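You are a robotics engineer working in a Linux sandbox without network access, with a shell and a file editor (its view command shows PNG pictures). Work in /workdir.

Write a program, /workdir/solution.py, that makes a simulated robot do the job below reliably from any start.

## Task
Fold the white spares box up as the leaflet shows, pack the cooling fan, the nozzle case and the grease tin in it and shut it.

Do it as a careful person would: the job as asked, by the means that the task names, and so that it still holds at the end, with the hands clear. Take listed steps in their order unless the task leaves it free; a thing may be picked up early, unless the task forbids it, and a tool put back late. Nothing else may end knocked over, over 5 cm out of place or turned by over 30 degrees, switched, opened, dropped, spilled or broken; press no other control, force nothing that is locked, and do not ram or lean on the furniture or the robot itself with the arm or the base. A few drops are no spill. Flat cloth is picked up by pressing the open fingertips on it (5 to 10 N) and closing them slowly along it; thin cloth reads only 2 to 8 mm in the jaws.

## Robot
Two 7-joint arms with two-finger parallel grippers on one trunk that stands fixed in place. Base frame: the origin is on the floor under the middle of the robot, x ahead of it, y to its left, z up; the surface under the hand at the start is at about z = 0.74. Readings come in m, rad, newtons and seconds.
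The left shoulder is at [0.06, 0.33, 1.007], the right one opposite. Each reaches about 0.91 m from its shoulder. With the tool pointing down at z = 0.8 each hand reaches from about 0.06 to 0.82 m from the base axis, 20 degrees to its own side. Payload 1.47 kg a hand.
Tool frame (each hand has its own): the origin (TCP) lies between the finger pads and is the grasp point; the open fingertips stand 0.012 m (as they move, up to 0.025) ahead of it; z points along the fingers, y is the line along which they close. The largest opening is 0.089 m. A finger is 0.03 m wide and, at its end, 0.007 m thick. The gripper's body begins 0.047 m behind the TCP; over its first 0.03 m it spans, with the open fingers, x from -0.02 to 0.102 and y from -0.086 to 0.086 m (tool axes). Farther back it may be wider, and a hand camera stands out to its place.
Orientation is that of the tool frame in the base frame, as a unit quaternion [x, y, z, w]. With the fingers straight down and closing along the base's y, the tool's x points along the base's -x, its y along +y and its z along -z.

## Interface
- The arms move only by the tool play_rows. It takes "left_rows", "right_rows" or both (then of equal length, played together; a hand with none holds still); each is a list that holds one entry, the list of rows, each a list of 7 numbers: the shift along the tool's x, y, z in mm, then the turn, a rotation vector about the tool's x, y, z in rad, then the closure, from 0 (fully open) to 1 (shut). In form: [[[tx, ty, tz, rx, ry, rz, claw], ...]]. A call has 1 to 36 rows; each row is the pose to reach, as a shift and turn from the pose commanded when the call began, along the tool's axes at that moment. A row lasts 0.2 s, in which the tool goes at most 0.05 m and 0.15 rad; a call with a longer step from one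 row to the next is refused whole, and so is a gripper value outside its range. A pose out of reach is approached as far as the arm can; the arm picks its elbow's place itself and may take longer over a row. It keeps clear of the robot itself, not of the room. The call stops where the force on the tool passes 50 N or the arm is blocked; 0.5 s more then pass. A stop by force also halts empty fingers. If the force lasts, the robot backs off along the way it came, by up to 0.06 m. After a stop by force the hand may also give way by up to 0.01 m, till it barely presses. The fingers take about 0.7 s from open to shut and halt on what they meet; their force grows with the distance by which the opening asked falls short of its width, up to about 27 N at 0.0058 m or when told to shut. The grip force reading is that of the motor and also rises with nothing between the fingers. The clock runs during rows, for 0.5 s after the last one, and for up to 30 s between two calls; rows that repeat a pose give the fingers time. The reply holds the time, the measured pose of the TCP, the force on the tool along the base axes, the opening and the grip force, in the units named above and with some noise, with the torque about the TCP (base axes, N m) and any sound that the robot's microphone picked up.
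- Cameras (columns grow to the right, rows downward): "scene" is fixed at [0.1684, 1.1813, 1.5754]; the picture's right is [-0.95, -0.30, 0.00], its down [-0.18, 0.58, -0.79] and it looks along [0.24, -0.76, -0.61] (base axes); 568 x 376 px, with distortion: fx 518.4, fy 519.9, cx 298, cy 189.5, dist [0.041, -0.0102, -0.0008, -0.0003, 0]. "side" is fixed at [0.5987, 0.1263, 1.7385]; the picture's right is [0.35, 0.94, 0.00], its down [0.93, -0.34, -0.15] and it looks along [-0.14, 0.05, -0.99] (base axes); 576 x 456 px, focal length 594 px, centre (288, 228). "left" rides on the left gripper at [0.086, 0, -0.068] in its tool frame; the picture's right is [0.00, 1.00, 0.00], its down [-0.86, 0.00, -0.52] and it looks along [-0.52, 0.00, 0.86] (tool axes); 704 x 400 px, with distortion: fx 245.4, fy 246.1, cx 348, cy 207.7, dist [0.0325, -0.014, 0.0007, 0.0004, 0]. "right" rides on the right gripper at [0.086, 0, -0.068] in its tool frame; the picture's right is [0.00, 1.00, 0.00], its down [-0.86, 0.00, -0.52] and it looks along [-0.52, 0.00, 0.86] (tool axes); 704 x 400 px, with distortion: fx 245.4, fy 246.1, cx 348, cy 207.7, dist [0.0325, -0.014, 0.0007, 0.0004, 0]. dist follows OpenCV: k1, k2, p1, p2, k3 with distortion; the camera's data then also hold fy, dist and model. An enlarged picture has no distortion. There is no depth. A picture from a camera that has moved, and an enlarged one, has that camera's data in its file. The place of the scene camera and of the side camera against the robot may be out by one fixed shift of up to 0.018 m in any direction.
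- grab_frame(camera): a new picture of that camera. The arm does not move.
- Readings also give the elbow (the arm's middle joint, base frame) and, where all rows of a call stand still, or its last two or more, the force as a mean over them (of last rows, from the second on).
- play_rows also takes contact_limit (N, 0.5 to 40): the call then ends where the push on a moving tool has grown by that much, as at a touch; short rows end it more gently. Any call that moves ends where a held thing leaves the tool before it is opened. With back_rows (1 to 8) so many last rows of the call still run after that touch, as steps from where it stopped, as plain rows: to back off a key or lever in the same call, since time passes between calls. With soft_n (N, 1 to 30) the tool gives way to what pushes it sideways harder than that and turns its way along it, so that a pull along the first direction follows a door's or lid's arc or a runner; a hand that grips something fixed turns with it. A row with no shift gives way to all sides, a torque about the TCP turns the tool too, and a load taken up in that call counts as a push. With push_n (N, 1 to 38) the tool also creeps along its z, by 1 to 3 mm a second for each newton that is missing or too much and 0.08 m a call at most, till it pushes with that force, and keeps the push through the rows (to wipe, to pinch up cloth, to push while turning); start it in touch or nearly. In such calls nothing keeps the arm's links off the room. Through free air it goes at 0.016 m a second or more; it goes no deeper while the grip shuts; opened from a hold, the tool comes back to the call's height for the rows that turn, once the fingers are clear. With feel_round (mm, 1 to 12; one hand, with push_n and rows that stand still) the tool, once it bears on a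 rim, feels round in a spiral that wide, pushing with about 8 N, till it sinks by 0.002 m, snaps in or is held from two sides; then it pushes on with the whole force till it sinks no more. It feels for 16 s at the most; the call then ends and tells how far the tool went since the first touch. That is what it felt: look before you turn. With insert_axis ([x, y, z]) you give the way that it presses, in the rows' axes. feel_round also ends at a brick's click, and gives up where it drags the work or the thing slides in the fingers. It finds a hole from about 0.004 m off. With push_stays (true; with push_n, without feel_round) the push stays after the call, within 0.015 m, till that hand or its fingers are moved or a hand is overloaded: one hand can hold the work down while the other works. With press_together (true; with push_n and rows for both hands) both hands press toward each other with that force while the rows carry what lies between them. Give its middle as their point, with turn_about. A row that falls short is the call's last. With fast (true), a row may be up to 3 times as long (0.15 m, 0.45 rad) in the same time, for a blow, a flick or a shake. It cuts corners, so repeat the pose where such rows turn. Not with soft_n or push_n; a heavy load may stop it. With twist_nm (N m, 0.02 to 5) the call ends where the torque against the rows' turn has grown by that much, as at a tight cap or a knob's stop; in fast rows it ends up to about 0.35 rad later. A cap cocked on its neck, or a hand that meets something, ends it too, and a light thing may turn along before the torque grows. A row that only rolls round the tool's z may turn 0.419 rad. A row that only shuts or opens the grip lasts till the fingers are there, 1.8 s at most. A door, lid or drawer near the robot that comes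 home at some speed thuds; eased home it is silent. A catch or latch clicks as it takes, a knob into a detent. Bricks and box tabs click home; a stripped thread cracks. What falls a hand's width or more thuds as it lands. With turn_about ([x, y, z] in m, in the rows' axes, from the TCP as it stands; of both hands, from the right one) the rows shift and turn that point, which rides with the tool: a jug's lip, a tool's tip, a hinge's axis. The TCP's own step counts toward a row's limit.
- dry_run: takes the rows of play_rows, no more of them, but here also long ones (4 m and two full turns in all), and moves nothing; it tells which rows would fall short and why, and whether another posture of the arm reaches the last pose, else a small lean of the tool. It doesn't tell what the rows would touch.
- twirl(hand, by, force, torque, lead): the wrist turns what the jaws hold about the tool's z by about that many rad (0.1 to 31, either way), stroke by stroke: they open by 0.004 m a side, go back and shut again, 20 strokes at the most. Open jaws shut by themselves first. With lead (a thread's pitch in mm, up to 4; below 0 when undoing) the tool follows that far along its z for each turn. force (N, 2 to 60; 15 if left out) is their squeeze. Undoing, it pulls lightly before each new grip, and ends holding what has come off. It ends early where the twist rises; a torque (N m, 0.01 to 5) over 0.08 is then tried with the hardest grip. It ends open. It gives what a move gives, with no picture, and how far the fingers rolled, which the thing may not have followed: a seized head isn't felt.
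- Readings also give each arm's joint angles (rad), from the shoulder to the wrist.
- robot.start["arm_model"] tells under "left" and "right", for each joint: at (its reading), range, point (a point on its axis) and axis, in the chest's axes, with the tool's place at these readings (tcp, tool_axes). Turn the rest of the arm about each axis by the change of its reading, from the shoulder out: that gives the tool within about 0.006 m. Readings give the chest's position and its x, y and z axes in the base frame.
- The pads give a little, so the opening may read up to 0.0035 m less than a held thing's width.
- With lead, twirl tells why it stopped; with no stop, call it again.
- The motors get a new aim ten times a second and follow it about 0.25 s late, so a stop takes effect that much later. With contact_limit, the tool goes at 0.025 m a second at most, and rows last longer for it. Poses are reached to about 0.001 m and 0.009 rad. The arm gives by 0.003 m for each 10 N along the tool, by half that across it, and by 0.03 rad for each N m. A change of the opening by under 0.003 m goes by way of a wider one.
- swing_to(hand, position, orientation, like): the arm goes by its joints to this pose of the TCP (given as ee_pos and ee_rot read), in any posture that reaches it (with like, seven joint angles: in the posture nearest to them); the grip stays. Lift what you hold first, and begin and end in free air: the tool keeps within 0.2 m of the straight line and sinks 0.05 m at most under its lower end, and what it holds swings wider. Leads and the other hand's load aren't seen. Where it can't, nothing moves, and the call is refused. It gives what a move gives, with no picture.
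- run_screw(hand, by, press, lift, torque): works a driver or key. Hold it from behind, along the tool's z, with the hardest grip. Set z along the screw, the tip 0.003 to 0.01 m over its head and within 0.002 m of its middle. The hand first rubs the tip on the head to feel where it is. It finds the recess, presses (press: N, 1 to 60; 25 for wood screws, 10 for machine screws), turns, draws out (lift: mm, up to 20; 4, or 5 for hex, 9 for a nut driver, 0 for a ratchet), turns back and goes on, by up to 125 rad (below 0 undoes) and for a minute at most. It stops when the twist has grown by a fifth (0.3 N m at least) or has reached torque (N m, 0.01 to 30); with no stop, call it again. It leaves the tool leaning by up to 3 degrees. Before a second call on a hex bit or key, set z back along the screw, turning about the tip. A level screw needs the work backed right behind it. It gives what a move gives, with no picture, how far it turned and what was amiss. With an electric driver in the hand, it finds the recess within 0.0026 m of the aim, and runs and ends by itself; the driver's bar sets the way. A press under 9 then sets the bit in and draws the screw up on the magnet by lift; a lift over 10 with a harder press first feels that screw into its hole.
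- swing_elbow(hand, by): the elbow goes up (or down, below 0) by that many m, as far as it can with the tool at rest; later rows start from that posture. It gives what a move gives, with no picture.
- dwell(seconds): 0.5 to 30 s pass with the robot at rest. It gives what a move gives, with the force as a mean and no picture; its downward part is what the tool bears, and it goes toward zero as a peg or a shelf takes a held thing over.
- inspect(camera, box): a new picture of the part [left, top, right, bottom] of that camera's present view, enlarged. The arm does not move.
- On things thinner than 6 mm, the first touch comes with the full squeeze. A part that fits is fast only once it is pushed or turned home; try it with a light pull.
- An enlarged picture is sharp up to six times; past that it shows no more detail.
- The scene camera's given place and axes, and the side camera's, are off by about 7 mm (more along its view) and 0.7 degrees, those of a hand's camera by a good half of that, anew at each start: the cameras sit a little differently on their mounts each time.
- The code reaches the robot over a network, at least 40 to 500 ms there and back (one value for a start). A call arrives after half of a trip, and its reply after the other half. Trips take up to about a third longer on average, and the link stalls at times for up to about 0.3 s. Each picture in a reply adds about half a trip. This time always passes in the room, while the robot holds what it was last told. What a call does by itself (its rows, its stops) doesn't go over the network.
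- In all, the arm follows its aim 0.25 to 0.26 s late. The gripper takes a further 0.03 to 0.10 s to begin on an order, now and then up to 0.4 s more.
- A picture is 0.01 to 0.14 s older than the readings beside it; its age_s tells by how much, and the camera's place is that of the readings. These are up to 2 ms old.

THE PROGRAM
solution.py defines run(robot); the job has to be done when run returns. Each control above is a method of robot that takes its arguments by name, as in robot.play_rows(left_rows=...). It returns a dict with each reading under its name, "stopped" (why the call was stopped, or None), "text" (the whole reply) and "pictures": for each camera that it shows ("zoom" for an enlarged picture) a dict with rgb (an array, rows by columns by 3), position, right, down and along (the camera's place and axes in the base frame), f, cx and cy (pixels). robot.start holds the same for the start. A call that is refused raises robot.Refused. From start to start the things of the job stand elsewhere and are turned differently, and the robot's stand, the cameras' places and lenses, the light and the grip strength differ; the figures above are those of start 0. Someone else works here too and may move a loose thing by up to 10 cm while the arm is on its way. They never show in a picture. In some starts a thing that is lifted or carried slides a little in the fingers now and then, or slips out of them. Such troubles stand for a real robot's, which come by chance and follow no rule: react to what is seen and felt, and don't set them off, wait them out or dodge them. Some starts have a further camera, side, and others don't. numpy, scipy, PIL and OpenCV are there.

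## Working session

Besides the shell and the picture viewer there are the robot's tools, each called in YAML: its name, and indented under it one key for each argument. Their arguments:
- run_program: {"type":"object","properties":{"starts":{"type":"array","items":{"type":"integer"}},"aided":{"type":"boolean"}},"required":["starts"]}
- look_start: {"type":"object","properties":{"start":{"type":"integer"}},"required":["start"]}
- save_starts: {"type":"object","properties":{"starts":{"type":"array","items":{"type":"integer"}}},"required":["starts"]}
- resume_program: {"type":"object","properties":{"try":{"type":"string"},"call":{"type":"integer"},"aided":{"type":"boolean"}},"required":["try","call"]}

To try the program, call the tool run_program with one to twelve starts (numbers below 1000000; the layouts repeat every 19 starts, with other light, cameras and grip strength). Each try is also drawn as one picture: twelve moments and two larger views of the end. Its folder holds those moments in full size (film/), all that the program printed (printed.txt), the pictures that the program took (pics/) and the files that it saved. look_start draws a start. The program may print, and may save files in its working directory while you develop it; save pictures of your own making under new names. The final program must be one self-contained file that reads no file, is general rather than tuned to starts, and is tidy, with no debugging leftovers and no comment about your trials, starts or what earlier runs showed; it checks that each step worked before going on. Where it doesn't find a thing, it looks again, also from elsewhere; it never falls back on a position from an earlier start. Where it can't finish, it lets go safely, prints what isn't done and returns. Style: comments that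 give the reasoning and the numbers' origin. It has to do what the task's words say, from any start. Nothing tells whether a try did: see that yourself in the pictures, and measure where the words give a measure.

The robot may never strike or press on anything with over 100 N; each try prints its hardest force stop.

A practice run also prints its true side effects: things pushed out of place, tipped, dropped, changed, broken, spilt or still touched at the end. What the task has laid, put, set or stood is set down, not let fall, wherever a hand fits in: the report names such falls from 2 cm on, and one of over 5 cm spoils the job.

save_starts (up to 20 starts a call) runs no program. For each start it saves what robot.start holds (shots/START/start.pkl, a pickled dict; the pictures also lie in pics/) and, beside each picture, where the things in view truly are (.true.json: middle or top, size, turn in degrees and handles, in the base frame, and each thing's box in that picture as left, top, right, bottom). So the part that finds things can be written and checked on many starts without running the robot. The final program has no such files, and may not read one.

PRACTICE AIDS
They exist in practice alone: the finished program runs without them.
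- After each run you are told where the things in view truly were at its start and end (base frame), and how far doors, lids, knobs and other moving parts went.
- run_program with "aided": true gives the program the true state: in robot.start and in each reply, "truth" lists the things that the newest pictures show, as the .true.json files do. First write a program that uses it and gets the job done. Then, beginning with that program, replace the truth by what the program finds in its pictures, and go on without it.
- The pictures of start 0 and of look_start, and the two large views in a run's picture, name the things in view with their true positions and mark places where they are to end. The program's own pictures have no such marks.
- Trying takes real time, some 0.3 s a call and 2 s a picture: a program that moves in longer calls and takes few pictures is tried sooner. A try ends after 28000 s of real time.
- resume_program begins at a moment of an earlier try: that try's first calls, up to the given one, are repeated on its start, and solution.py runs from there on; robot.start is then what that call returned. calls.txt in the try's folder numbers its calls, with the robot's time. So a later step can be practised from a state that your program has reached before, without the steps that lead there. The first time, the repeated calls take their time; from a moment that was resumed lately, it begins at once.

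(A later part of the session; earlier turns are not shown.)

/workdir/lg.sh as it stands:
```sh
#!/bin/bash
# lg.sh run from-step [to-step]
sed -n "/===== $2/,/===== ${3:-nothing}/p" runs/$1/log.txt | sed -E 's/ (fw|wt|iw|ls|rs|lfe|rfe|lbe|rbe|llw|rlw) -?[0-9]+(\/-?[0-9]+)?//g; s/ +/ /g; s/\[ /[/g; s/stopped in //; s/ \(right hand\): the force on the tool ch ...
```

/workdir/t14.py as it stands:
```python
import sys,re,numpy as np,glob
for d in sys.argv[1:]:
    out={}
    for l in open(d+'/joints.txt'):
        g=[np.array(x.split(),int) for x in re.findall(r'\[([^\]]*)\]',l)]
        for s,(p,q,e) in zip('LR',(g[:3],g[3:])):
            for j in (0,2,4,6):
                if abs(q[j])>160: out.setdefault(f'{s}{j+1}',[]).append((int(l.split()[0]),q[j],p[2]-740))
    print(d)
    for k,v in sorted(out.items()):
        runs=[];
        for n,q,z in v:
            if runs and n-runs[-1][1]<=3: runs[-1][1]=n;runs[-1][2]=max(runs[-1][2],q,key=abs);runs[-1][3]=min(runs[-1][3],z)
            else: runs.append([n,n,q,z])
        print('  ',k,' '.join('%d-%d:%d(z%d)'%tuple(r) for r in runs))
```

```bash
cd /workdir && python t14.py runs/053_start* runs/052_start{3,11,18}; for s in 0 13 2; do echo == $s; cat runs/053_start$s/printed.txt; grep -n -B3 -A3 "STOP" runs/053_start$s/log.txt | cut -c1-170 | head -60; done; cat runs/053_start6/printed.txt
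```

```text
runs/053_start0
   L7 1-10:-175(z349)
   R7 163-163:162(z229)
runs/053_start1
   L7 3-10:-175(z350)
   R1 334-342:168(z58)
runs/053_start13
   L7 3-10:-166(z350)
   R7 18-23:-175(z229) 36-36:175(z231) 53-53:167(z231) 160-160:171(z228)
runs/053_start2
   L7 3-10:-162(z352)
   R1 193-210:176(z27) 308-308:162(z188)
   R7 211-211:174(z230)
runs/053_start4
   L7 3-10:-175(z348)
runs/053_start5
   L1 309-313:163(z44)
   L7 3-10:-175(z351)
runs/053_start6
   L7 3-10:-166(z350)
   R1 329-337:167(z58)
runs/053_start7
   L7 3-10:-172(z352)
   R1 130-138:166(z16) 143-150:175(z49) 156-170:175(z45)
runs/052_start3
   L1 286-287:161(z60)
   L7 3-10:-175(z349)
   R1 243-247:175(z30)
runs/052_start11
   L1 82-82:161(z95)
   L7 3-10:-175(z352)
   R1 144-154:176(z27) 259-263:173(z35) 294-298:176(z30)
   R7 294-298:168(z30)
runs/052_start18
   L7 1-10:-175(z350)
   R1 352-354:164(z76)
== 0
Trying again more lightly, as the right hand was stopped in row 5 (right hand): the arm was blocked (hand on something outside); the commanded pose is now the measured one.
The box is folded, packed and shut.
72-203 t607 look right -110 0 159/263 [469.9 255.2 -11.7] err [-0.1  1.2  0.3] fw 48/48 wt 15/16 iw 0/1 ls 91/92 lfe 97/98 lbe 97/96 rs 88/88 rfe 98/99 rbe 101/98
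73-203 t607 look right -110 120 159/263 [469.9 255.2 -11.7] err [-0.1  1.2  0.3] fw 48/48 wt 15/16 iw 0/1 ls 91/92 lfe 97/98 lbe 97/96 rs 88/88 rfe 98/99 rbe 101/98
74-207 t620 over 95 [-0.2 -4.3  5.6] 48.5 fw=91 lfe=104 rfe=104 wt=78
75:   STOP stopped in row 6 (right hand): the held thing left the tool; the commanded pose is now the measured one
76-   TEXT stopped in row 6 (right hand): the held thing left the tool; the commanded pose is now the measured one
77-208 t622 over 153 [-0.3 -0.7  3.6] 28.5 iw=46 lfe=92 rfe=92 rs=90 wt=96
78-209 t624 down [-1.4  2.3  0.6] 33.1 fw=88 iw=53 lfe=90 rfe=90
79-210 t626 down [2.2 5.3 0.6] 36.8 iw=48
80-211 t627 down [0.4 2.1 4.7] 39.2 iw=46
81-212 t629 close [-0.4 -2.6  4.5] 26.5 iw=63
82:   STOP stopped in row 2 (right hand): the held thing left the tool; the commanded pose is now the measured one
83-   TEXT stopped in row 2 (right hand): the held thing left the tool; the commanded pose is now the measured one
84-214 t630 close [ 0.9 -2.8 -0.6] 26.0 
85-215 t632 close [ 1.  -3.  -0.9] 21.1 iw=83 wt=83
--
98-   spares cf [457.5   9.7  74.1] err [-0.5 -1.3] gt [586.2 -71.8 180. ] err [-0.8  0.2] | unseen ['nc']
99-247 t707 ease 0.21 goal None 
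100-252 t718 look right None 0 168/236 [422.8 176.  -12.6] err [-0.2  0.   0.4] fw 90 wt 90/91 iw 90/88 ls 90/92 lfe 90 lbe 96/95 rs 90/89 rfe 90 rbe 99/98
101:   STOP stopped in row 5 (right hand): the arm was blocked (hand on something outside); the commanded pose is now the measured one
102-259 t730 look right None 0 166/240 [426.2 181.3 -12.6] err [0.2 0.3 0.4] fw 90 wt 90/91 iw 90/88 ls 90/92 lfe 90 lbe 96/95 rs 90/89 rfe 90 rbe 99/98
103-259 t730 look right None 120 166/240 [426.2 181.3 -12.6] err [0.2 0.3 0.4] fw 90 wt 90/91 iw 90/88 ls 90/92 lfe 90 lbe 96/95 rs 90/89 rfe 90 rbe 99/98
104-265 t744 look left 270 0 231/280 [429.9 185.9 -12.7] err [0.9 0.9 0.3] fw 90 wt 90/91 iw 90/88 ls 90/92 lfe 90 lbe 96/95 rs 90/89 rfe 90 rbe 98/98
--
146-   spares cf [456.9   8.  166.8] err [-1.1 -3. ] gt [586.3 -71.   90. ] err [-0.7  1. ] | unseen ['nc']
147-342 t978 gripped cooling fan 50.2 [ 0.   0.  -0.5] bw=42
148-343 t981 over cooling fan 50.2 [ 0.   0.3 -1.6] 
149:   STOP stopped in row 9 (right hand): the force on the tool changed by as much as was asked; the commanded pose now lies on the row's line, as far along as t
150-345 t985 set down 6.42 50.2 [ 0.7 -0.2  0.7] 
151-350 t998 look right -120 0 114/141 [425.7 177.7 -12.6] err [ 0.7 -0.3  0.4] fw 90/89 wt 90/91 iw 90/88 bw 41 lf 69/67 ls 90/91 llw 99/99 lfe 90/90 lbe 96/95 rs 90/89 
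152-   spares cf [461.7 145.4  76. ] err [0.7 1.4] gt [585.8 -71.5 180. ] err [-1.2  0.5] | unseen ['nc']
153-   spares nc [418.3 -96.   26.6] err [-0.7 -0. ] | unseen ['cf', 'gt']
154-357 t1014 gripped nozzle case 45.8 [-0.4  0.7  0.8] l=0
155-358 t1019 over nozzle case 45.8 [-0.5  0.2  0. ] 
156:   STOP stopped in row 10 (right hand): the force on the tool changed by as much as was asked; the commanded pose now lies on the row's line, as far along as 
157-360 t1023 set down 9.13 45.8 [0.9 0.2 0.9] 
158-365 t1035 look right -120 0 113/117 [425.8 177.4 -12.6] err [ 0.8 -0.6  0.4] fw 90/89 wt 90/91 iw 90/88 bw 41 lf 69/67 ls 90/91 llw 99/99 lfe 90/90 lbe 96/95 rs 90/89
159-   spares nc [387.4 191.   77.5] err [0.4 3. ] cf [461.6 145.3  77. ] err [0.6 1.3] gt [585.9 -71.8 180. ] err [-1.1  0.2] | unseen []
160-   spares gt [586.6 -72.5  90. ] err [-0.4 -0.5] | unseen ['nc', 'cf']
161-372 t1051 gripped grease tin 44.4 [-0.6  1.3 -0.1] 
162-373 t1056 over grease tin 44.4 [ 0.1 -0.4 -0.5] 
163:   STOP stopped in row 10 (right hand): the force on the tool changed by as much as was asked; the commanded pose now lies on the row's line, as far along as 
164-375 t1060 set down 6.79 44.4 [-0.2 -0.2  0.7] 
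165-380 t1073 look right -120 0 108/113 [425.9 177.5 -12.6] err [ 0.9 -0.5  0.4] fw 90/89 wt 90/91 iw 90/88 bw 41 lf 69/67 ls 90/91 llw 99/99 lfe 90/90 lbe 96/95 rs 90/89
166-   spares nc [387.6 191.2  77.5] err [0.6 3.2] cf [462.6 146.2  74.7] err [1.6 2.2] gt [476.6 203.6  45. ] err [1.6 2.6] | unseen []
== 13
Trying again more lightly, as the right hand was stopped in row 6 (right hand): the force on the tool passed its limit at 50 N (the readings are from after the stop); the commanded pose is now the measured one.
Trying again, as the right hand was stopped in row 4 (right hand): the arm was blocked (hand on something outside); the commanded pose is now the measured one.
The box is folded, packed and shut.
25-   spares gt [414.8  -4.6 153.4] err [-0.2  0.4] | unseen ['nc', 'cf']
26-89 t237 ease 0.41 goal None 
27-94 t252 look right None 0 288/328 [426.1 246.9 -14.4] err [ 0.1  0.9 -0.4] 
28:   STOP stopped in row 6 (right hand): the force on the tool passed its limit at 50 N (the readings are from after the stop); the commanded pose is now the me
29-100 t262 look right None 0 317/335 [428.6 250.8 -14.3] err [ 0.6  0.8 -0.3] 
30-106 t276 look left 130 0 305/319 [429.6 250.8 -14.2] err [-0.4 -1.2 -0.2] 
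31-106 t276 hold [-1.3  2.3 -0.1] [-0.1  0.9 24.8] 
--
73-205 t611 down [0.  1.9 2.9] 32.4 iw=51
74-206 t613 down [ 0.   5.2 -1.2] 35.8 fw=88 lfe=90 rfe=90 wt=95
75-207 t614 down [0.7 4.2 0.7] 39.5 iw=47 wt=93
76:   STOP stopped in row 4 (right hand): the held thing left the tool; the commanded pose is now the measured one
77-   TEXT stopped in row 4 (right hand): the held thing left the tool; the commanded pose is now the measured one
78-208 t617 close [ 1.5  2.5 -0.2] 31.2 iw=58 rs=90 wt=96
79-209 t618 close [-0.3  5.1  0.7] 25.7 iw=67 wt=93
80-210 t620 close [-1.   2.7  0.2] 18.6 iw=91 wt=78
81:   STOP stopped in row 3 (right hand): the held thing left the tool; the commanded pose is now the measured one
82-   TEXT heard: click, click
83-   TEXT stopped in row 3 (right hand): the held thing left the tool; the commanded pose is now the measured one
84-211 t621 close [ 0.4  3.3 -0.2] 9.4 fw=90 iw=100 wt=80
--
97-247 t705 look right None 0 166/234 [421.1 170.4 -11.2] err [ 1.1 -0.6 -0.2] fw 90 wt 90/90 iw 90/90 ls 90/91 lfe 90 lbe 98/99 rs 90/89 rfe 90 rbe 97/96
98-253 t720 look left 270 0 241/286 [423.3 174.4 -11.3] err [ 0.3 -1.6 -0.3] fw 90 wt 90/90 iw 90/90 ls 90/91 lfe 90 lbe 98/99 rs 90/89 rfe 90 rbe 97/96
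99-253 t720 hold [-0.7  2.3 -0.2] [-0.7 -1.4 28.9] bw=0 l=0
100:   STOP stopped in row 4 (right hand): the arm was blocked (hand on something outside); the commanded pose is now the measured one
101-257 t724 look left 270 0 238/284 [423.6 174.6 -11.3] err [ 0.6 -1.4 -0.3] fw 90 wt 90/90 iw 90/90 ls 90/91 lfe 90 lbe 98/99 rs 90/89 rfe 90 rbe 97/96
102-262 t734 landed [-47.4   0.6] [-1.2 -1.5  5.3] 
103-263 t736 edge [-38.5   0.5] [-8.4 -1.5  6.4] 
--
142-   spares nc [ 529.8 -100.4  139.4] err [ 0.8 -0.4] gt [414.7  -4.7  90. ] err [-0.3  0.3] | unseen ['cf']
143-337 t968 gripped grease tin 45.1 [-0.8 -0.5  0. ] bw=41
144-338 t972 over grease tin 45.1 [ 0.  -0.2  0.2] l=0
145:   STOP stopped in row 10 (right hand): the force on the tool changed by as much as was asked; the commanded pose now lies on the row's line, as far along as 
146-340 t976 set down 6.21 45.1 [0.4 0.  0.5] 
147-345 t989 look right -120 0 115/132 [419.6 172.1 -11.3] err [ 0.6 -1.9 -0.3] fw 90/89 wt 90/90 iw 90/90 bw 40 lf 72/70 ls 90/90 llw 99/99 lfe 90/90 lbe 99/99 rs 90/89 
148-   spares nc [530.3 -99.1 139.1] err [1.3 0.9] gt [464.6 198.2  90. ] err [0.6 1.2] | unseen ['cf']
149-   spares cf [276.6 -52.2  66. ] err [-1.4 -2.2] | unseen ['nc', 'gt']
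150-352 t1007 gripped cooling fan 50.1 [-0.2  0.4  0.5] 
151-353 t1011 over cooling fan 50.1 [-0.4 -0.2 -1. ] 
152:   STOP stopped in row 10 (right hand): the force on the tool changed by as much as was asked; the commanded pose now lies on the row's line, as far along as 
153-355 t1015 set down 7.31 50.1 [ 0.2 -0.5  0.5] 
154-360 t1028 look right -120 0 162/245 [419.6 172.3 -11.2] err [ 0.6 -1.7 -0.2] fw 90/89 wt 90/90 iw 90/90 bw 36 lf 72/70 ls 90/90 llw 99/99 lfe 90/90 lbe 98/99 rs 90/89
155-360 t1028 look right -120 120 162/245 [419.6 172.3 -11.2] err [ 0.6 -1.7 -0.2] fw 90/89 wt 90/90 iw 90/90 bw 36 lf 72/70 ls 90/90 llw 99/99 lfe 90/90 lbe 98/99 rs 90/
--
157-   spares nc [ 529.6 -100.8  139. ] err [ 0.6 -0.8] | unseen ['cf', 'gt']
158-367 t1042 gripped nozzle case 45.9 [-1.1  0.2  0.2] 
159-368 t1049 over nozzle case 45.9 [ 0.2  0.8 -0.9] 
160:   STOP stopped in row 9 (right hand): the force on the tool changed by as much as was asked; the commanded pose now lies on the row's line, as far along as t
161-370 t1053 set down 12.55 45.9 [ 0.5 -0.3  0.6] 
162-375 t1066 look right -120 0 121/182 [419.3 171.7 -11.3] err [ 0.3 -2.3 -0.3] fw 90/89 wt 90/90 iw 90/90 bw 36 lf 72/70 ls 90/90 llw 99/99 lfe 90/90 lbe 99/99 rs 90/89
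163-375 t1066 look right -120 120 121/182 [419.3 171.7 -11.3] err [ 0.3 -2.3 -0.3] fw 90/89 wt 90/90 iw 90/90 bw 36 lf 72/70 ls 90/90 llw 99/99 lfe 90/90 lbe 99/99 rs 90/
== 2
Trying again, as the right hand was stopped in row 4 (right hand): the arm was blocked (hand on something outside); the commanded pose is now the measured one.
The box is folded, packed and shut.
89-221 t634 look right None 0 162/229 [401.3 165.6 -10.8] err [ 1.3 -0.4  0.2] fw 90 wt 90/90 iw 90/89 ls 90/90 lfe 90 lbe 91/93 rs 90/89 rfe 90 rbe 98/98
90-227 t648 look left 270 0 244/271 [403.6 170.  -11.1] err [ 0.6 -1.  -0.1] fw 90 wt 90/90 iw 90/89 ls 90/90 lfe 90 lbe 92/93 rs 90/89 rfe 90 rbe 98/98
91-227 t648 hold [-0.9  3.7 -0.1] [ 0.   0.6 28.7] 
92:   STOP stopped in row 4 (right hand): the arm was blocked (hand on something outside); the commanded pose is now the measured one
93-231 t653 look left 270 0 239/265 [403.7 170.2 -11.1] err [ 0.7 -0.8 -0.1] fw 90 wt 90/90 iw 90/89 ls 90/90 lfe 90 lbe 93/93 rs 90/89 rfe 90 rbe 98/98
94-237 t664 landed [-48.1   0.5] [-0.   0.2  5.3] 
95-238 t667 edge [-40.1   0.3] [-7.6 -0.7  8.1] 
--
136-   spares cf [242.6 -20.2  57.1] err [-1.4 -1.2] gt [332.1 -68.   90. ] err [0.1 2. ] | unseen ['nc']
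137-314 t899 gripped cooling fan 50.3 [-0.5 -0.4  0.1] l=0
138-315 t902 over cooling fan 50.3 [ 0.5 -0.1  0.1] bw=41
139:   STOP stopped in row 10 (right hand): the force on the tool changed by as much as was asked; the commanded pose now lies on the row's line, as far along as 
140-317 t906 set down 8.54 50.3 [-0.6  0.7 -0.3] 
141-322 t919 look right -120 0 143/207 [400.4 164.1 -10.4] err [ 0.4 -1.9  0.6] fw 90/89 wt 90/90 iw 90/89 bw 36 lf 67/66 ls 90/90 llw 98/98 lfe 90/90 lbe 92/93 rs 90/89 
142-322 t919 look right -120 120 143/207 [400.4 164.1 -10.4] err [ 0.4 -1.9  0.6] fw 90/89 wt 90/90 iw 90/89 bw 36 lf 67/66 ls 90/90 llw 98/98 lfe 90/90 lbe 92/93 rs 90/8
--
144-   spares gt [332.8 -69.5  90. ] err [0.8 0.5] | unseen ['nc', 'cf']
145-329 t939 gripped grease tin 44.8 [ 0.3  0.6 -0.4] 
146-330 t943 over grease tin 44.8 [ 0.  -0.1 -0.5] 
147:   STOP stopped in row 9 (right hand): the force on the tool changed by as much as was asked; the commanded pose now lies on the row's line, as far along as t
148-332 t947 set down 7.15 44.8 [0.4 0.  0.8] 
149-337 t960 look right -120 0 127/189 [400.4 164.2 -10.5] err [ 0.4 -1.8  0.5] fw 90/89 wt 90/90 iw 90/89 bw 34 lf 67/66 ls 90/90 llw 98/98 lfe 90/90 lbe 92/93 rs 90/89 
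150-337 t960 look right -120 120 127/189 [400.4 164.2 -10.5] err [ 0.4 -1.8  0.5] fw 90/89 wt 90/90 iw 90/89 bw 34 lf 67/66 ls 90/90 llw 98/98 lfe 90/90 lbe 92/93 rs 90/8
--
153-   spares nc [ 512.8 -134.9  143.7] err [0.8 0.1] | unseen ['cf', 'gt']
154-346 t978 gripped nozzle case 46.3 [ 0.3 -0.1  0.1] 
155-347 t985 over nozzle case 46.3 [-0.9  0.9 -0.7] 
156:   STOP stopped in row 10 (right hand): the force on the tool changed by as much as was asked; the commanded pose now lies on the row's line, as far along as 
157-349 t988 set down 10.32 46.3 [-0.1 -0.4  0.4] 
158-354 t1002 look right -120 0 130/198 [400.6 164.2 -10.5] err [ 0.6 -1.8  0.5] fw 90/89 wt 90/90 iw 90/89 bw 32 lf 67/66 ls 90/90 llw 98/98 lfe 90/90 lbe 92/93 rs 90/89
159-354 t1002 look right -120 120 130/198 [400.6 164.2 -10.5] err [ 0.6 -1.8  0.5] fw 90/89 wt 90/90 iw 90/89 bw 32 lf 67/66 ls 90/90 llw 98/98 lfe 90/90 lbe 92/93 rs 90/
Trying again, as play_rows was refused: row 1 steps farther than a row can; nothing moved.
The box is folded, packed and shut.
```

```bash
cd /workdir && p(){ awk -v a=$2 -v b=$3 '$1>=a && $1<=b' runs/$1/joints.txt | sed 's/L \[.*\] R/R/' | cut -c1-160; awk -v a=$2 -v b=$3 '$1+0>=a && $1+0<=b' runs/$1/calls.txt | cut -c1-220; }; p 053_start13 94 103; p 053_start0 252 262; p 053_start2 221 229;  p 053_start13 247 255
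```

```text
95 t255.1 play_ R [411 181 771] [ 44  35  14 115  39   4  30] [ 202 -176 1214]
96 t256.9 play_ R [414 185 766] [ 42  37  17 114  39   1  28] [ 207 -177 1211]
97 t258.4 play_ R [414 185 797] [ 45  32  14 115  38   6  31] [ 196 -181 1230]
98 t260.3 play_ R [410 182 931] [ 52  15   2 114  26  24  47] [ 137 -224 1274]
99 t261.5 play_ R [410 182 871] [ 51  21   5 116  30  17  43] [ 158 -208 1262]
101 t264.6 play_ R [411 185 771] [ 44  36  15 114  36   3  32] [ 202 -175 1215]
102 t266.7 play_ R [412 188 764] [ 42  37  17 114  37   1  30] [ 213 -171 1208]
103 t268.4 play_ R [412 187 764] [ 39  38  20 115  37  -1  29] [ 214 -176 1208]
94 252.2 s grab_frame
95 255.1 s play_rows
96 256.9 s play_rows
97 258.4 s play_rows
98 260.3 s play_rows
99 261.5 s play_rows
100 261.7 s grab_frame
101 264.6 s play_rows
102 266.7 s play_rows
103 268.4 s play_rows
253 t721.0 play_ R [457 331 772] [56 58  4 72 19 23 54] [ 216 -100 1114]
254 t723.0 play_ R [460 335 764] [55 60  5 71 19 20 52] [ 218  -99 1107]
255 t725.2 play_ R [460 335 766] [54 59  6 73 20 17 51] [ 218 -101 1112]
256 t726.7 play_ R [460 336 799] [55 56  5 74 19 20 52] [ 211 -108 1129]
257 t728.6 play_ R [457 329 929] [57 45  1 70 16 38 60] [ 192 -128 1179]
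258 t729.7 play_ R [457 330 871] [56 48  2 73 17 32 58] [ 203 -116 1162]
260 t733.5 play_ R [460 335 771] [55 60  4 69 17 24 54] [ 216  -96 1110]
261 t735.7 play_ R [463 339 764] [55 61  5 68 18 22 53] [ 217  -97 1104]
262 t737.3 play_ R [463 339 764] [54 61  6 70 18 20 52] [ 220  -98 1102]
252 717.7 s grab_frame
253 721.0 s play_rows
254 723.0 s play_rows
255 725.2 s play_rows
256 726.7 s play_rows
257 728.6 s play_rows
258 729.7 s play_rows
259 729.8 s grab_frame
260 733.5 s play_rows
261 735.7 s play_rows
262 737.3 s play_rows
222 t637.5 play_ R [431 323 772] [56 54  5 79 20 20 52] [ 207 -104 1132]
223 t639.5 play_ R [434 328 764] [55 56  6 78 21 17 50] [ 211 -102 1126]
224 t641.2 play_ R [433 327 764] [55 56  7 80 21 14 49] [ 212 -105 1128]
225 t644.5 play_ R [433 327 764] [55 56  7 80 21 14 49] [ 212 -105 1128]
226 t648.0 swing R [433 327 764] [55 56  7 80 21 14 49] [ 212 -105 1128]
228 t650.9 play_ R [433 327 765] [54 56  8 81 21 14 48] [ 212 -105 1128]
229 t651.8 play_ R [433 327 766] [55 56  7 80 21 14 49] [ 211 -106 1130]
221 634.4 s grab_frame
222 637.5 s play_rows
223 639.5 s play_rows
224 641.2 s play_rows
225 644.5 s play_rows
226 648.0 s swing_to
227 648.2 s grab_frame
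228 650.9 s play_rows
229 651.8 s play_rows
248 t708.4 play_ R [450 326 771] [56 57  4 74 21 22 50] [ 214 -102 1122]
249 t710.5 play_ R [454 330 764] [55 59  5 74 22 19 49] [ 214 -101 1113]
250 t712.2 play_ R [454 330 764] [54 58  6 75 22 17 48] [ 218 -101 1116]
251 t715.5 play_ R [454 330 764] [54 58  6 75 22 17 48] [ 218 -101 1116]
252 t719.5 swing R [454 330 764] [54 58  6 75 22 17 48] [ 218 -101 1116]
254 t722.1 play_ R [454 330 766] [54 58  6 76 22 16 48] [ 216 -100 1114]
255 t723.0 play_ R [454 330 766] [54 58  6 75 22 16 48] [ 217 -103 1117]
247 705.4 s grab_frame
248 708.4 s play_rows
249 710.5 s play_rows
250 712.2 s play_rows
251 715.5 s play_rows
252 719.5 s swing_to
253 719.7 s grab_frame
254 722.1 s play_rows
255 723.0 s play_rows
```

```bash
cd /workdir && for s in 0 13 2 1 4; do echo == $s; ./lg.sh 053_start$s fold_lid raise_back | grep "look\|hold\|held" | cut -c1-110; done; for s in 13 0 2; do echo == $s;  ./lg.sh 053_start$s fold_sides fold_ears | grep "look\|hold\|held" | cut -c1-110|tail -7; done
```

```text
== 0
231 t660 look right -150 0 196/214 [465.1 251.6 -11.6] err [1.1 -1.4 0.4]
237 t681 look right None 0 177/235 [465.1 252.9 -11.5] err [1.1 -0.1 0.5]
247 t707 look right -150 0 218/228 [423.9 174.4 -12.5] err [0.9 -1.6 0.5]
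252 t718 look right None 0 168/236 [422.8 176. -12.6] err [-0.2 0. 0.4]
259 t730 look right None 0 166/240 [426.2 181.3 -12.6] err [0.2 0.3 0.4]
259 t730 look right None 120 166/240 [426.2 181.3 -12.6] err [0.2 0.3 0.4]
265 t744 look left 270 0 231/280 [429.9 185.9 -12.7] err [0.9 0.9 0.3]
265 t744 hold [-1.5 -0.2 0.1] [-0.4 1.2 22.7] bw=0 l=0
275 t779 held [-0.8 -0.8 2.9] llw=165
278 t784 look left 270 0 154/240 [429.4 185.5 -13.2] err [1.4 0.5 -0.2]
278 t784 look left 270 120 154/240 [429.4 185.5 -13.2] err [1.4 0.5 -0.2]
288 t822 held [0.3 0.4 3.8] rlw=167
291 t827 look left 270 0 157/256 [429.2 185.5 -12.9] err [1.2 0.5 0.1]
291 t827 look left 270 120 157/255 [429.2 185.5 -12.9] err [1.2 0.5 0.1]
300 t850 held [-3.1 0.8 -1.2] lf=132
304 t859 look left 270 0 169/286 [431.9 193. -12.7] err [3.9 8. 0.3] lf 76/67
304 t859 look left 270 120 169/286 [431.9 193. -12.7] err [3.9 8. 0.3] lf 76/67
== 13
226 t648 look right -150 0 208/217 [425.7 243. -14.3] err [0.7 -2. -0.3]
232 t668 look right None 0 184/238 [426.2 245.5 -14.4] err [1.2 0.5 -0.4]
242 t695 look right -150 0 221/231 [420.5 168.6 -11.2] err [0.5 -2.4 -0.2]
247 t705 look right None 0 166/234 [421.1 170.4 -11.2] err [1.1 -0.6 -0.2]
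253 t720 look left 270 0 241/286 [423.3 174.4 -11.3] err [0.3 -1.6 -0.3]
253 t720 hold [-0.7 2.3 -0.2] [-0.7 -1.4 28.9] bw=0 l=0
257 t724 look left 270 0 238/284 [423.6 174.6 -11.3] err [0.6 -1.4 -0.3]
268 t762 held [-0.2 -0.5 3.6] llw=165
271 t768 look left 270 0 157/261 [423.9 177.7 -11.7] err [-0.1 -2.3 0.3]
271 t768 look left 270 120 157/261 [423.9 177.7 -11.7] err [-0.1 -2.3 0.3]
281 t806 held [-2.4 -0.3 2.4] rlw=167
284 t811 look left 270 0 153/257 [423.7 178.1 -11.5] err [-0.3 -1.9 0.5]
284 t811 look left 270 120 153/257 [423.7 178.1 -11.5] err [-0.3 -1.9 0.5]
295 t837 held [-2.3 -1.2 1.9] ls=90 lf=137
299 t846 look left 270 0 95/279 [425.3 182. -11.3] err [0.3 2. 0.7] lf 78/70
299 t846 look left 270 120 143/236 [425.5 183.3 -11.6] err [0.5 3.3 0.4] lf 78/70
== 2
217 t627 look right -150 0 206/218 [400.9 163.8 -11. ] err [0.9 -2.2 -0. ]
221 t634 look right None 0 162/229 [401.3 165.6 -10.8] err [1.3 -0.4 0.2]
227 t648 look left 270 0 244/271 [403.6 170. -11.1] err [0.6 -1. -0.1]
227 t648 hold [-0.9 3.7 -0.1] [0. 0.6 28.7] 
231 t653 look left 270 0 239/265 [403.7 170.2 -11.1] err [0.7 -0.8 -0.1]
244 t695 held [-1.5 1.3 1.6] llw=164
247 t701 look left 270 0 153/228 [404.7 173.2 -11.3] err [0.7 -0.8 -0.3]
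247 t701 look left 270 120 153/206 [404.8 173.2 -11.3] err [0.8 -0.8 -0.3]
259 t741 held [-2.7 -1.8 3.2] rlw=168
262 t747 look left 270 0 149/240 [405.3 173.5 -11.2] err [1.3 -0.5 -0.2]
262 t747 look left 270 120 149/240 [405.3 173.5 -11.2] err [1.3 -0.5 -0.2]
271 t769 held [-2.5 -0.2 0.5] lf=134
274 t776 look left 270 0 125/220 [407.9 179.8 -11.1] err [3.9 5.8 -0.1] lf 75/69
274 t776 look left 270 120 124/221 [407.9 179.7 -11.1] err [3.9 5.7 -0.1] lf 75/69
== 1
185 t525 look right -150 0 187/224 [439.7 135.6 -1.7] err [-1.3 -1.4 0.3]
189 t532 look right None 0 156/253 [440.7 137.4 -1.6] err [-0.3 0.4 0.4]
189 t532 look right None 120 156/253 [440.7 137.4 -1.6] err [-0.3 0.4 0.4]
195 t546 look left 270 0 248/280 [441.6 141.2 -1.9] err [-1.4 0.2 0.1]
195 t546 hold [0.8 0.4 -0.3] [-0.5 0.1 30.4] 
205 t582 held [-1. 2. 2.2] llw=161
208 t588 look left 270 0 155/230 [441.9 141.1 -2. ] err [-1.1 0.1 -0. ]
208 t588 look left 270 120 155/230 [441.9 141.1 -2. ] err [-1.1 0.1 -0. ]
220 t627 held [-2.3 -0.1 1.7] rlw=168
223 t633 look left 270 0 148/228 [442.6 141.4 -1.7] err [-0.4 0.4 0.3]
223 t633 look left 270 120 148/228 [442.6 141.4 -1.7] err [-0.4 0.4 0.3]
232 t655 held [-3.2 0.6 1.6] lf=134
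235 t661 look left 270 0 135/229 [443.9 148.4 -1.8] err [0.9 7.4 0.2] lf 78/68
235 t661 look left 270 120 132/227 [444.1 148.4 -1.8] err [1.1 7.4 0.2] lf 78/68
== 4
181 t558 look right -150 0 182/196 [472.4 126.3 6.6] err [0.4 -0.7 0.6]
187 t581 look right None 0 189/234 [472.8 128.1 6.7] err [0.8 1.1 0.7]
197 t606 look right -150 0 190/203 [471.3 109.6 1.9] err [-0.7 -1.4 -0.1]
202 t616 look right None 0 178/240 [471.9 111. 2. ] err [-0.1 -0. 0. ]
208 t632 look left 270 0 259/289 [473.1 114.6 1.7] err [-1.9 -0.4 -0.3]
208 t632 hold [0.9 0.5 -0.1] [-0.1 1.1 30. ] 
218 t669 held [-0.6 -0.3 3.4] llw=161
221 t675 look left 270 0 157/211 [472.7 114.3 1.5] err [-1.3 0.3 0.5]
231 t712 held [-1.6 0.2 2.9] rlw=168
234 t718 look left 270 0 163/222 [473.4 114.7 1.8] err [-1.6 -0.3 -0.2]
243 t740 held [-2.2 1. 1.2] lf=132
246 t747 look left 270 0 149/237 [473.6 117.9 1.7] err [-1.4 3.9 -0.3] lf 71/68
246 t747 look left 270 120 101/224 [472.5 121.5 1.4] err [-2.5 7.5 -0.6] lf 77/68
== 13
100 t262 look right None 0 317/335 [428.6 250.8 -14.3] err [0.6 0.8 -0.3] 
106 t276 look left 130 0 305/319 [429.6 250.8 -14.2] err [-0.4 -1.2 -0.2] 
106 t276 hold [-1.3 2.3 -0.1] [-0.1 0.9 24.8] 
117 t329 held [-3.2 0.6 7.3] lbe=-45 lfe=-45 ls=151
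120 t334 look left 130 0 237/269 [430.3 250. -14.8] err [-0.7 -2. 0.2]
131 t387 held [-3.1 0.5 12.5] rbe=-28 rfe=-28 rs=147
134 t393 look left 130 0 215/242 [429.2 249.8 -14.2] err [-0.8 -2.2 -0.2]
== 0
105 t276 look right None 0 317/335 [469. 257.6 -11.8] err [-0. 0.6 0.2] 
111 t290 look left 130 0 302/309 [472.9 260.3 -11.5] err [1.9 1.3 -0.5] 
111 t290 hold [-1.7 1.5 0.1] [-0.2 0.9 31.5] 
121 t340 held [-4.1 -0.2 6.1] lbe=-54 lfe=-54 ls=153
124 t346 look left 130 0 236/259 [473. 259.8 -11.8] err [1. 0.8 0.2]
135 t399 held [-1.5 0.6 10.9] rbe=-28 rfe=-28 rs=146
138 t405 look left 130 0 201/231 [472.4 259.5 -11.3] err [1.4 -0.5 -0.3]
== 2
89 t234 look right None 0 297/329 [405. 171.4 -11. ] err [1. 1.4 -0. ] 
95 t249 look left 130 0 297/310 [407. 171.9 -10.9] err [1. -0.1 0.1] 
95 t249 hold [-3. -0.4 -0.2] [-0.5 0.4 32.9] 
106 t301 held [-5.4 1.5 7.6] lbe=-41 lfe=-41 ls=150
109 t307 look left 130 0 232/256 [408.2 170.6 -11.5] err [1.2 -1.4 -0.5]
119 t357 held [-5.1 1.1 10. ] rbe=-27 rfe=-27 rs=146
123 t367 look left 130 0 202/228 [406.7 170.8 -10.9] err [0.7 -1.2 0.1]
```

```bash
cd /workdir && grep -n -B4 -A4 "STOP.*left the tool" runs/053_start6/log.txt | cut -c1-150; grep -n -i "refus" runs/053_start6/calls.txt;  p(){ awk -v a=$2 -v b=$3 '$1>=a && $1<=b' runs/$1/joints.txt | cut -c1-190;}; p 053_start1 326 345; p 052_start11 255 265; p 053_start5 305 315
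```

```text
126-282 t885 look right -120 0 118/148 [442.2 119.6  -2.8] err [ 1.2 -1.4  0.2] fw 90/89 wt 90/90 iw 90/90 bw 39 lf 70/68 ls 90/91 llw 99/100 lfe 90/9
127-   spares nc [403.9 126.7  86.4] err [-0.1  2.7] gt [ 559.5 -117.4   90. ] err [-0.5  0.6] | unseen ['cf']
128-   spares gt [ 560.3 -117.4   90. ] err [0.3 0.6] | unseen ['nc', 'cf']
129-289 t904 gripped grease tin 44.3 [ 0.3 -0.1 -0.4] 
130:   STOP stopped in row 16 (right hand): the held thing left the tool; the commanded pose is now the measured one
131-   TEXT stopped in row 16 (right hand): the held thing left the tool; the commanded pose is now the measured one
132-295 t921 look right -120 0 156/175 [442.6 121.2  -2.3] err [ 1.6 -1.8 -0.3] fw 90/89 wt 90/90 iw 90/90 bw 38 lf 70/68 ls 90/91 llw 99/100 lfe 90/9
133-   spares nc [403.9 128.6  90. ] err [-0.1  3.6] cf [ 268.4 -103.6   76. ] err [-3.6 -1.6] gt [525.4  10.8  90. ] err [0.4 0.8] | unseen []
134-   spares gt [526.7   5.9  19.3] err [ 1.7 -4.1] | unseen ['nc', 'cf']
326 t911.4 play_ L [ 322  471 1091] [ 121   38 -159  127   13   89  -43] [   9  194 1268] R [479 163 768] [ 42  49  10  80  -9  53 -34] [ 244 -154 1159]
327 t913.2 play_ L [ 322  471 1091] [ 121   38 -159  127   13   89  -43] [   9  194 1268] R [480 162 849] [ 42  42  11  77  -8  62 -35] [ 228 -165 1186]
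328 t919.8 play_ L [ 322  471 1091] [ 120   38 -159  127   13   89  -43] [   9  194 1268] R [ 434   12 1000] [ 50   6  -8 104   1  70 133] [ 115 -273 1295]
329 t922.0 swing L [ 322  471 1091] [ 120   38 -159  127   13   89  -43] [   9  194 1268] R [ 435   11 1000] [113  29 -86 103  30  77 112] [  50 -173 1260]
331 t924.3 play_ L [ 322  471 1091] [ 120   38 -159  127   13   89  -43] [   9  194 1268] R [ 432   12 1000] [114  30 -86 103  30  77 112] [  50 -170 1261]
333 t927.8 play_ L [ 322  471 1091] [ 120   38 -159  127   13   89  -43] [   9  194 1268] R [433 -18 864] [ 142  -13 -107  138   31   23   98] [ 154 -343 1289]
334 t929.8 play_ L [ 322  471 1091] [ 120   38 -159  127   13   89  -43] [   9  194 1268] R [436  22 798] [ 167  -28 -128  135   18   11  106] [ 233 -327 1252]
335 t933.9 play_ L [447 485 807] [ 113  -37 -151  109   23   78  -53] [ 167  519 1213] R [436  22 798] [ 167  -28 -128  135   18   10  106] [ 227 -328 1252]
336 t938.3 play_ L [440 224 901] [ 124    9 -129  140   53   65  -39] [  88  298 1304] R [436  21 798] [ 167  -28 -128  135   18   11  106] [ 230 -328 1250]
337 t940.2 play_ L [440 194 837] [ 127   -1 -119  143   47   43  -32] [ 115  326 1301] R [436  21 798] [ 166  -28 -128  135   18   11  106] [ 230 -328 1250]
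338 t942.4 play_ L [439 181 819] [ 129   -5 -117  144   40   35  -24] [ 130  339 1296] R [436  21 798] [ 166  -28 -128  135   18   10  106] [ 230 -328 1250]
339 t944.9 play_ L [439 182 819] [ 129   -6 -118  144   40   35  -23] [ 131  340 1298] R [436  29 855] [ 163  -20 -122  128   -3   28  131] [ 195 -323 1272]
340 t946.7 play_ L [439 182 819] [ 130   -6 -118  144   40   35  -23] [ 130  342 1298] R [436  50 841] [ 168  -25 -126  126  -11   26  138] [ 214 -319 1260]
341 t948.3 play_ L [439 181 819] [ 129   -6 -117  144   40   35  -23] [ 129  341 1298] R [436  45 818] [ 168  -29 -127  127  -17   23  141] [ 236 -326 1247]
342 t949.7 play_ L [440 182 799] [ 136  -10 -123  145   33   29  -18] [ 150  352 1291] R [436  45 817] [ 168  -29 -127  127  -17   23  141] [ 234 -323 1248]
343 t951.8 play_ L [440 182 798] [ 136  -10 -123  145   33   29  -18] [ 149  352 1287] R [434 -15 869] [ 140  -19 -104  134   -6   29  129] [ 176 -363 1281]
344 t953.4 play_ L [439 182 785] [ 138  -14 -124  145   30   25  -17] [ 160  365 1285] R [434 -14 868] [ 140  -20 -104  134   -6   29  129] [ 176 -363 1281]
345 t984.0 dwell L [439 182 784] [ 138  -14 -125  145   30   25  -17] [ 160  365 1285] R [434 -14 868] [ 140  -20 -104  134   -6   29  129] [ 176 -363 1281]
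256 t762.3 play_ L [ 320  470 1090] [ 122   39 -160  128   12   89  -43] [   3  197 1265] R [ 446 -216  798] [ 129  -14 -114  142  -23   34   85] [ 154 -368 1288]
257 t764.5 play_ L [ 320  470 1090] [ 121   39 -160  128   12   89  -43] [   3  197 1265] R [ 446 -214  768] [ 138  -20 -124  142  -33   31   93] [ 184 -381 1271]
258 t766.5 play_ L [ 320  470 1090] [ 121   39 -160  128   12   89  -43] [   3  197 1265] R [ 446 -214  768] [ 138  -20 -124  141  -33   31   93] [ 184 -381 1271]
259 t770.3 play_ L [ 320  470 1090] [ 121   39 -160  128   12   89  -43] [   0  196 1265] R [450 -13 835] [ 168  -27 -125  118  -29   49  151] [ 226 -319 1254]
260 t771.7 play_ L [ 320  470 1090] [ 121   39 -160  128   12   89  -43] [   0  196 1265] R [446 -13 800] [ 171  -31 -129  120  -34   45  154] [ 242 -320 1241]
261 t774.1 play_ L [ 320  470 1090] [ 121   39 -160  128   12   89  -43] [   0  196 1265] R [447 -14 775] [ 173  -34 -132  120  -37   43  157] [ 251 -314 1229]
262 t775.8 play_ L [ 320  470 1090] [ 121   39 -160  128   12   89  -43] [   0  196 1265] R [447 -14 775] [ 173  -34 -132  120  -37   43  157] [ 251 -314 1229]
263 t777.6 play_ L [ 320  470 1090] [ 121   39 -160  128   12   89  -43] [  -2  197 1266] R [447 -13 850] [ 165  -26 -122  118  -28   51  151] [ 219 -326 1260]
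264 t780.0 play_ L [ 320  470 1090] [ 121   39 -160  128   12   89  -43] [  -3  197 1267] R [ 402 -101 1000] [ 150   23 -125  124   20   71  109] [   4 -249 1287]
305 t915.9 play_ L [520  59 820] [ 160  -27 -134  124   14   27    8] [ 228  352 1247] R [517 -98 799] [ 69  33 -55 122  76  57  55] [ 167 -175 1236]
306 t918.7 play_ L [520  60 820] [ 160  -27 -134  124   14   27    8] [ 231  353 1251] R [518 -92 855] [ 81  29 -65 120  58  56  73] [ 132 -178 1255]
307 t920.6 play_ L [520  60 819] [ 160  -27 -134  124   14   27    8] [ 231  353 1251] R [519 -70 842] [ 80  32 -63 118  61  56  74] [ 134 -166 1240]
308 t922.4 play_ L [520  60 820] [ 160  -27 -134  124   14   27    8] [ 231  353 1251] R [519 -74 818] [ 78  34 -59 119  64  54  71] [ 144 -158 1236]
309 t924.0 play_ L [521  60 800] [ 161  -30 -136  123    6   26   14] [ 239  350 1242] R [519 -74 818] [ 78  34 -59 119  64  54  71] [ 144 -159 1235]
310 t926.5 play_ L [521  60 799] [ 162  -30 -136  123    6   26   14] [ 241  353 1244] R [ 517 -137  869] [ 81  25 -70 123  54  57  70] [ 129 -199 1265]
311 t928.3 play_ L [520  60 784] [ 163  -32 -138  124    5   23   15] [ 249  350 1236] R [ 517 -137  869] [ 81  25 -70 123  54  57  70] [ 129 -199 1265]
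312 t959.0 dwell L [520  60 784] [ 163  -32 -138  124    4   24   15] [ 251  348 1238] R [ 517 -137  869] [ 81  25 -70 123  54  57  70] [ 129 -199 1265]
313 t961.0 play_ L [521  65 796] [ 161  -30 -136  123    5   26   14] [ 243  351 1240] R [ 517 -137  869] [ 81  25 -70 123  54  57  70] [ 129 -199 1265]
314 t962.8 play_ L [520  79 871] [ 151  -20 -126  123   11   36   12] [ 193  357 1272] R [ 517 -137  869] [ 81  25 -70 123  54  57  70] [ 129 -199 1265]
315 t966.7 play_ L [ 319  469 1092] [ 121   39 -160  128   12   89  -43] [  -2  197 1266] R [ 517 -137  869] [ 81  25 -70 123  54  57  70] [ 129 -199 1265]
```

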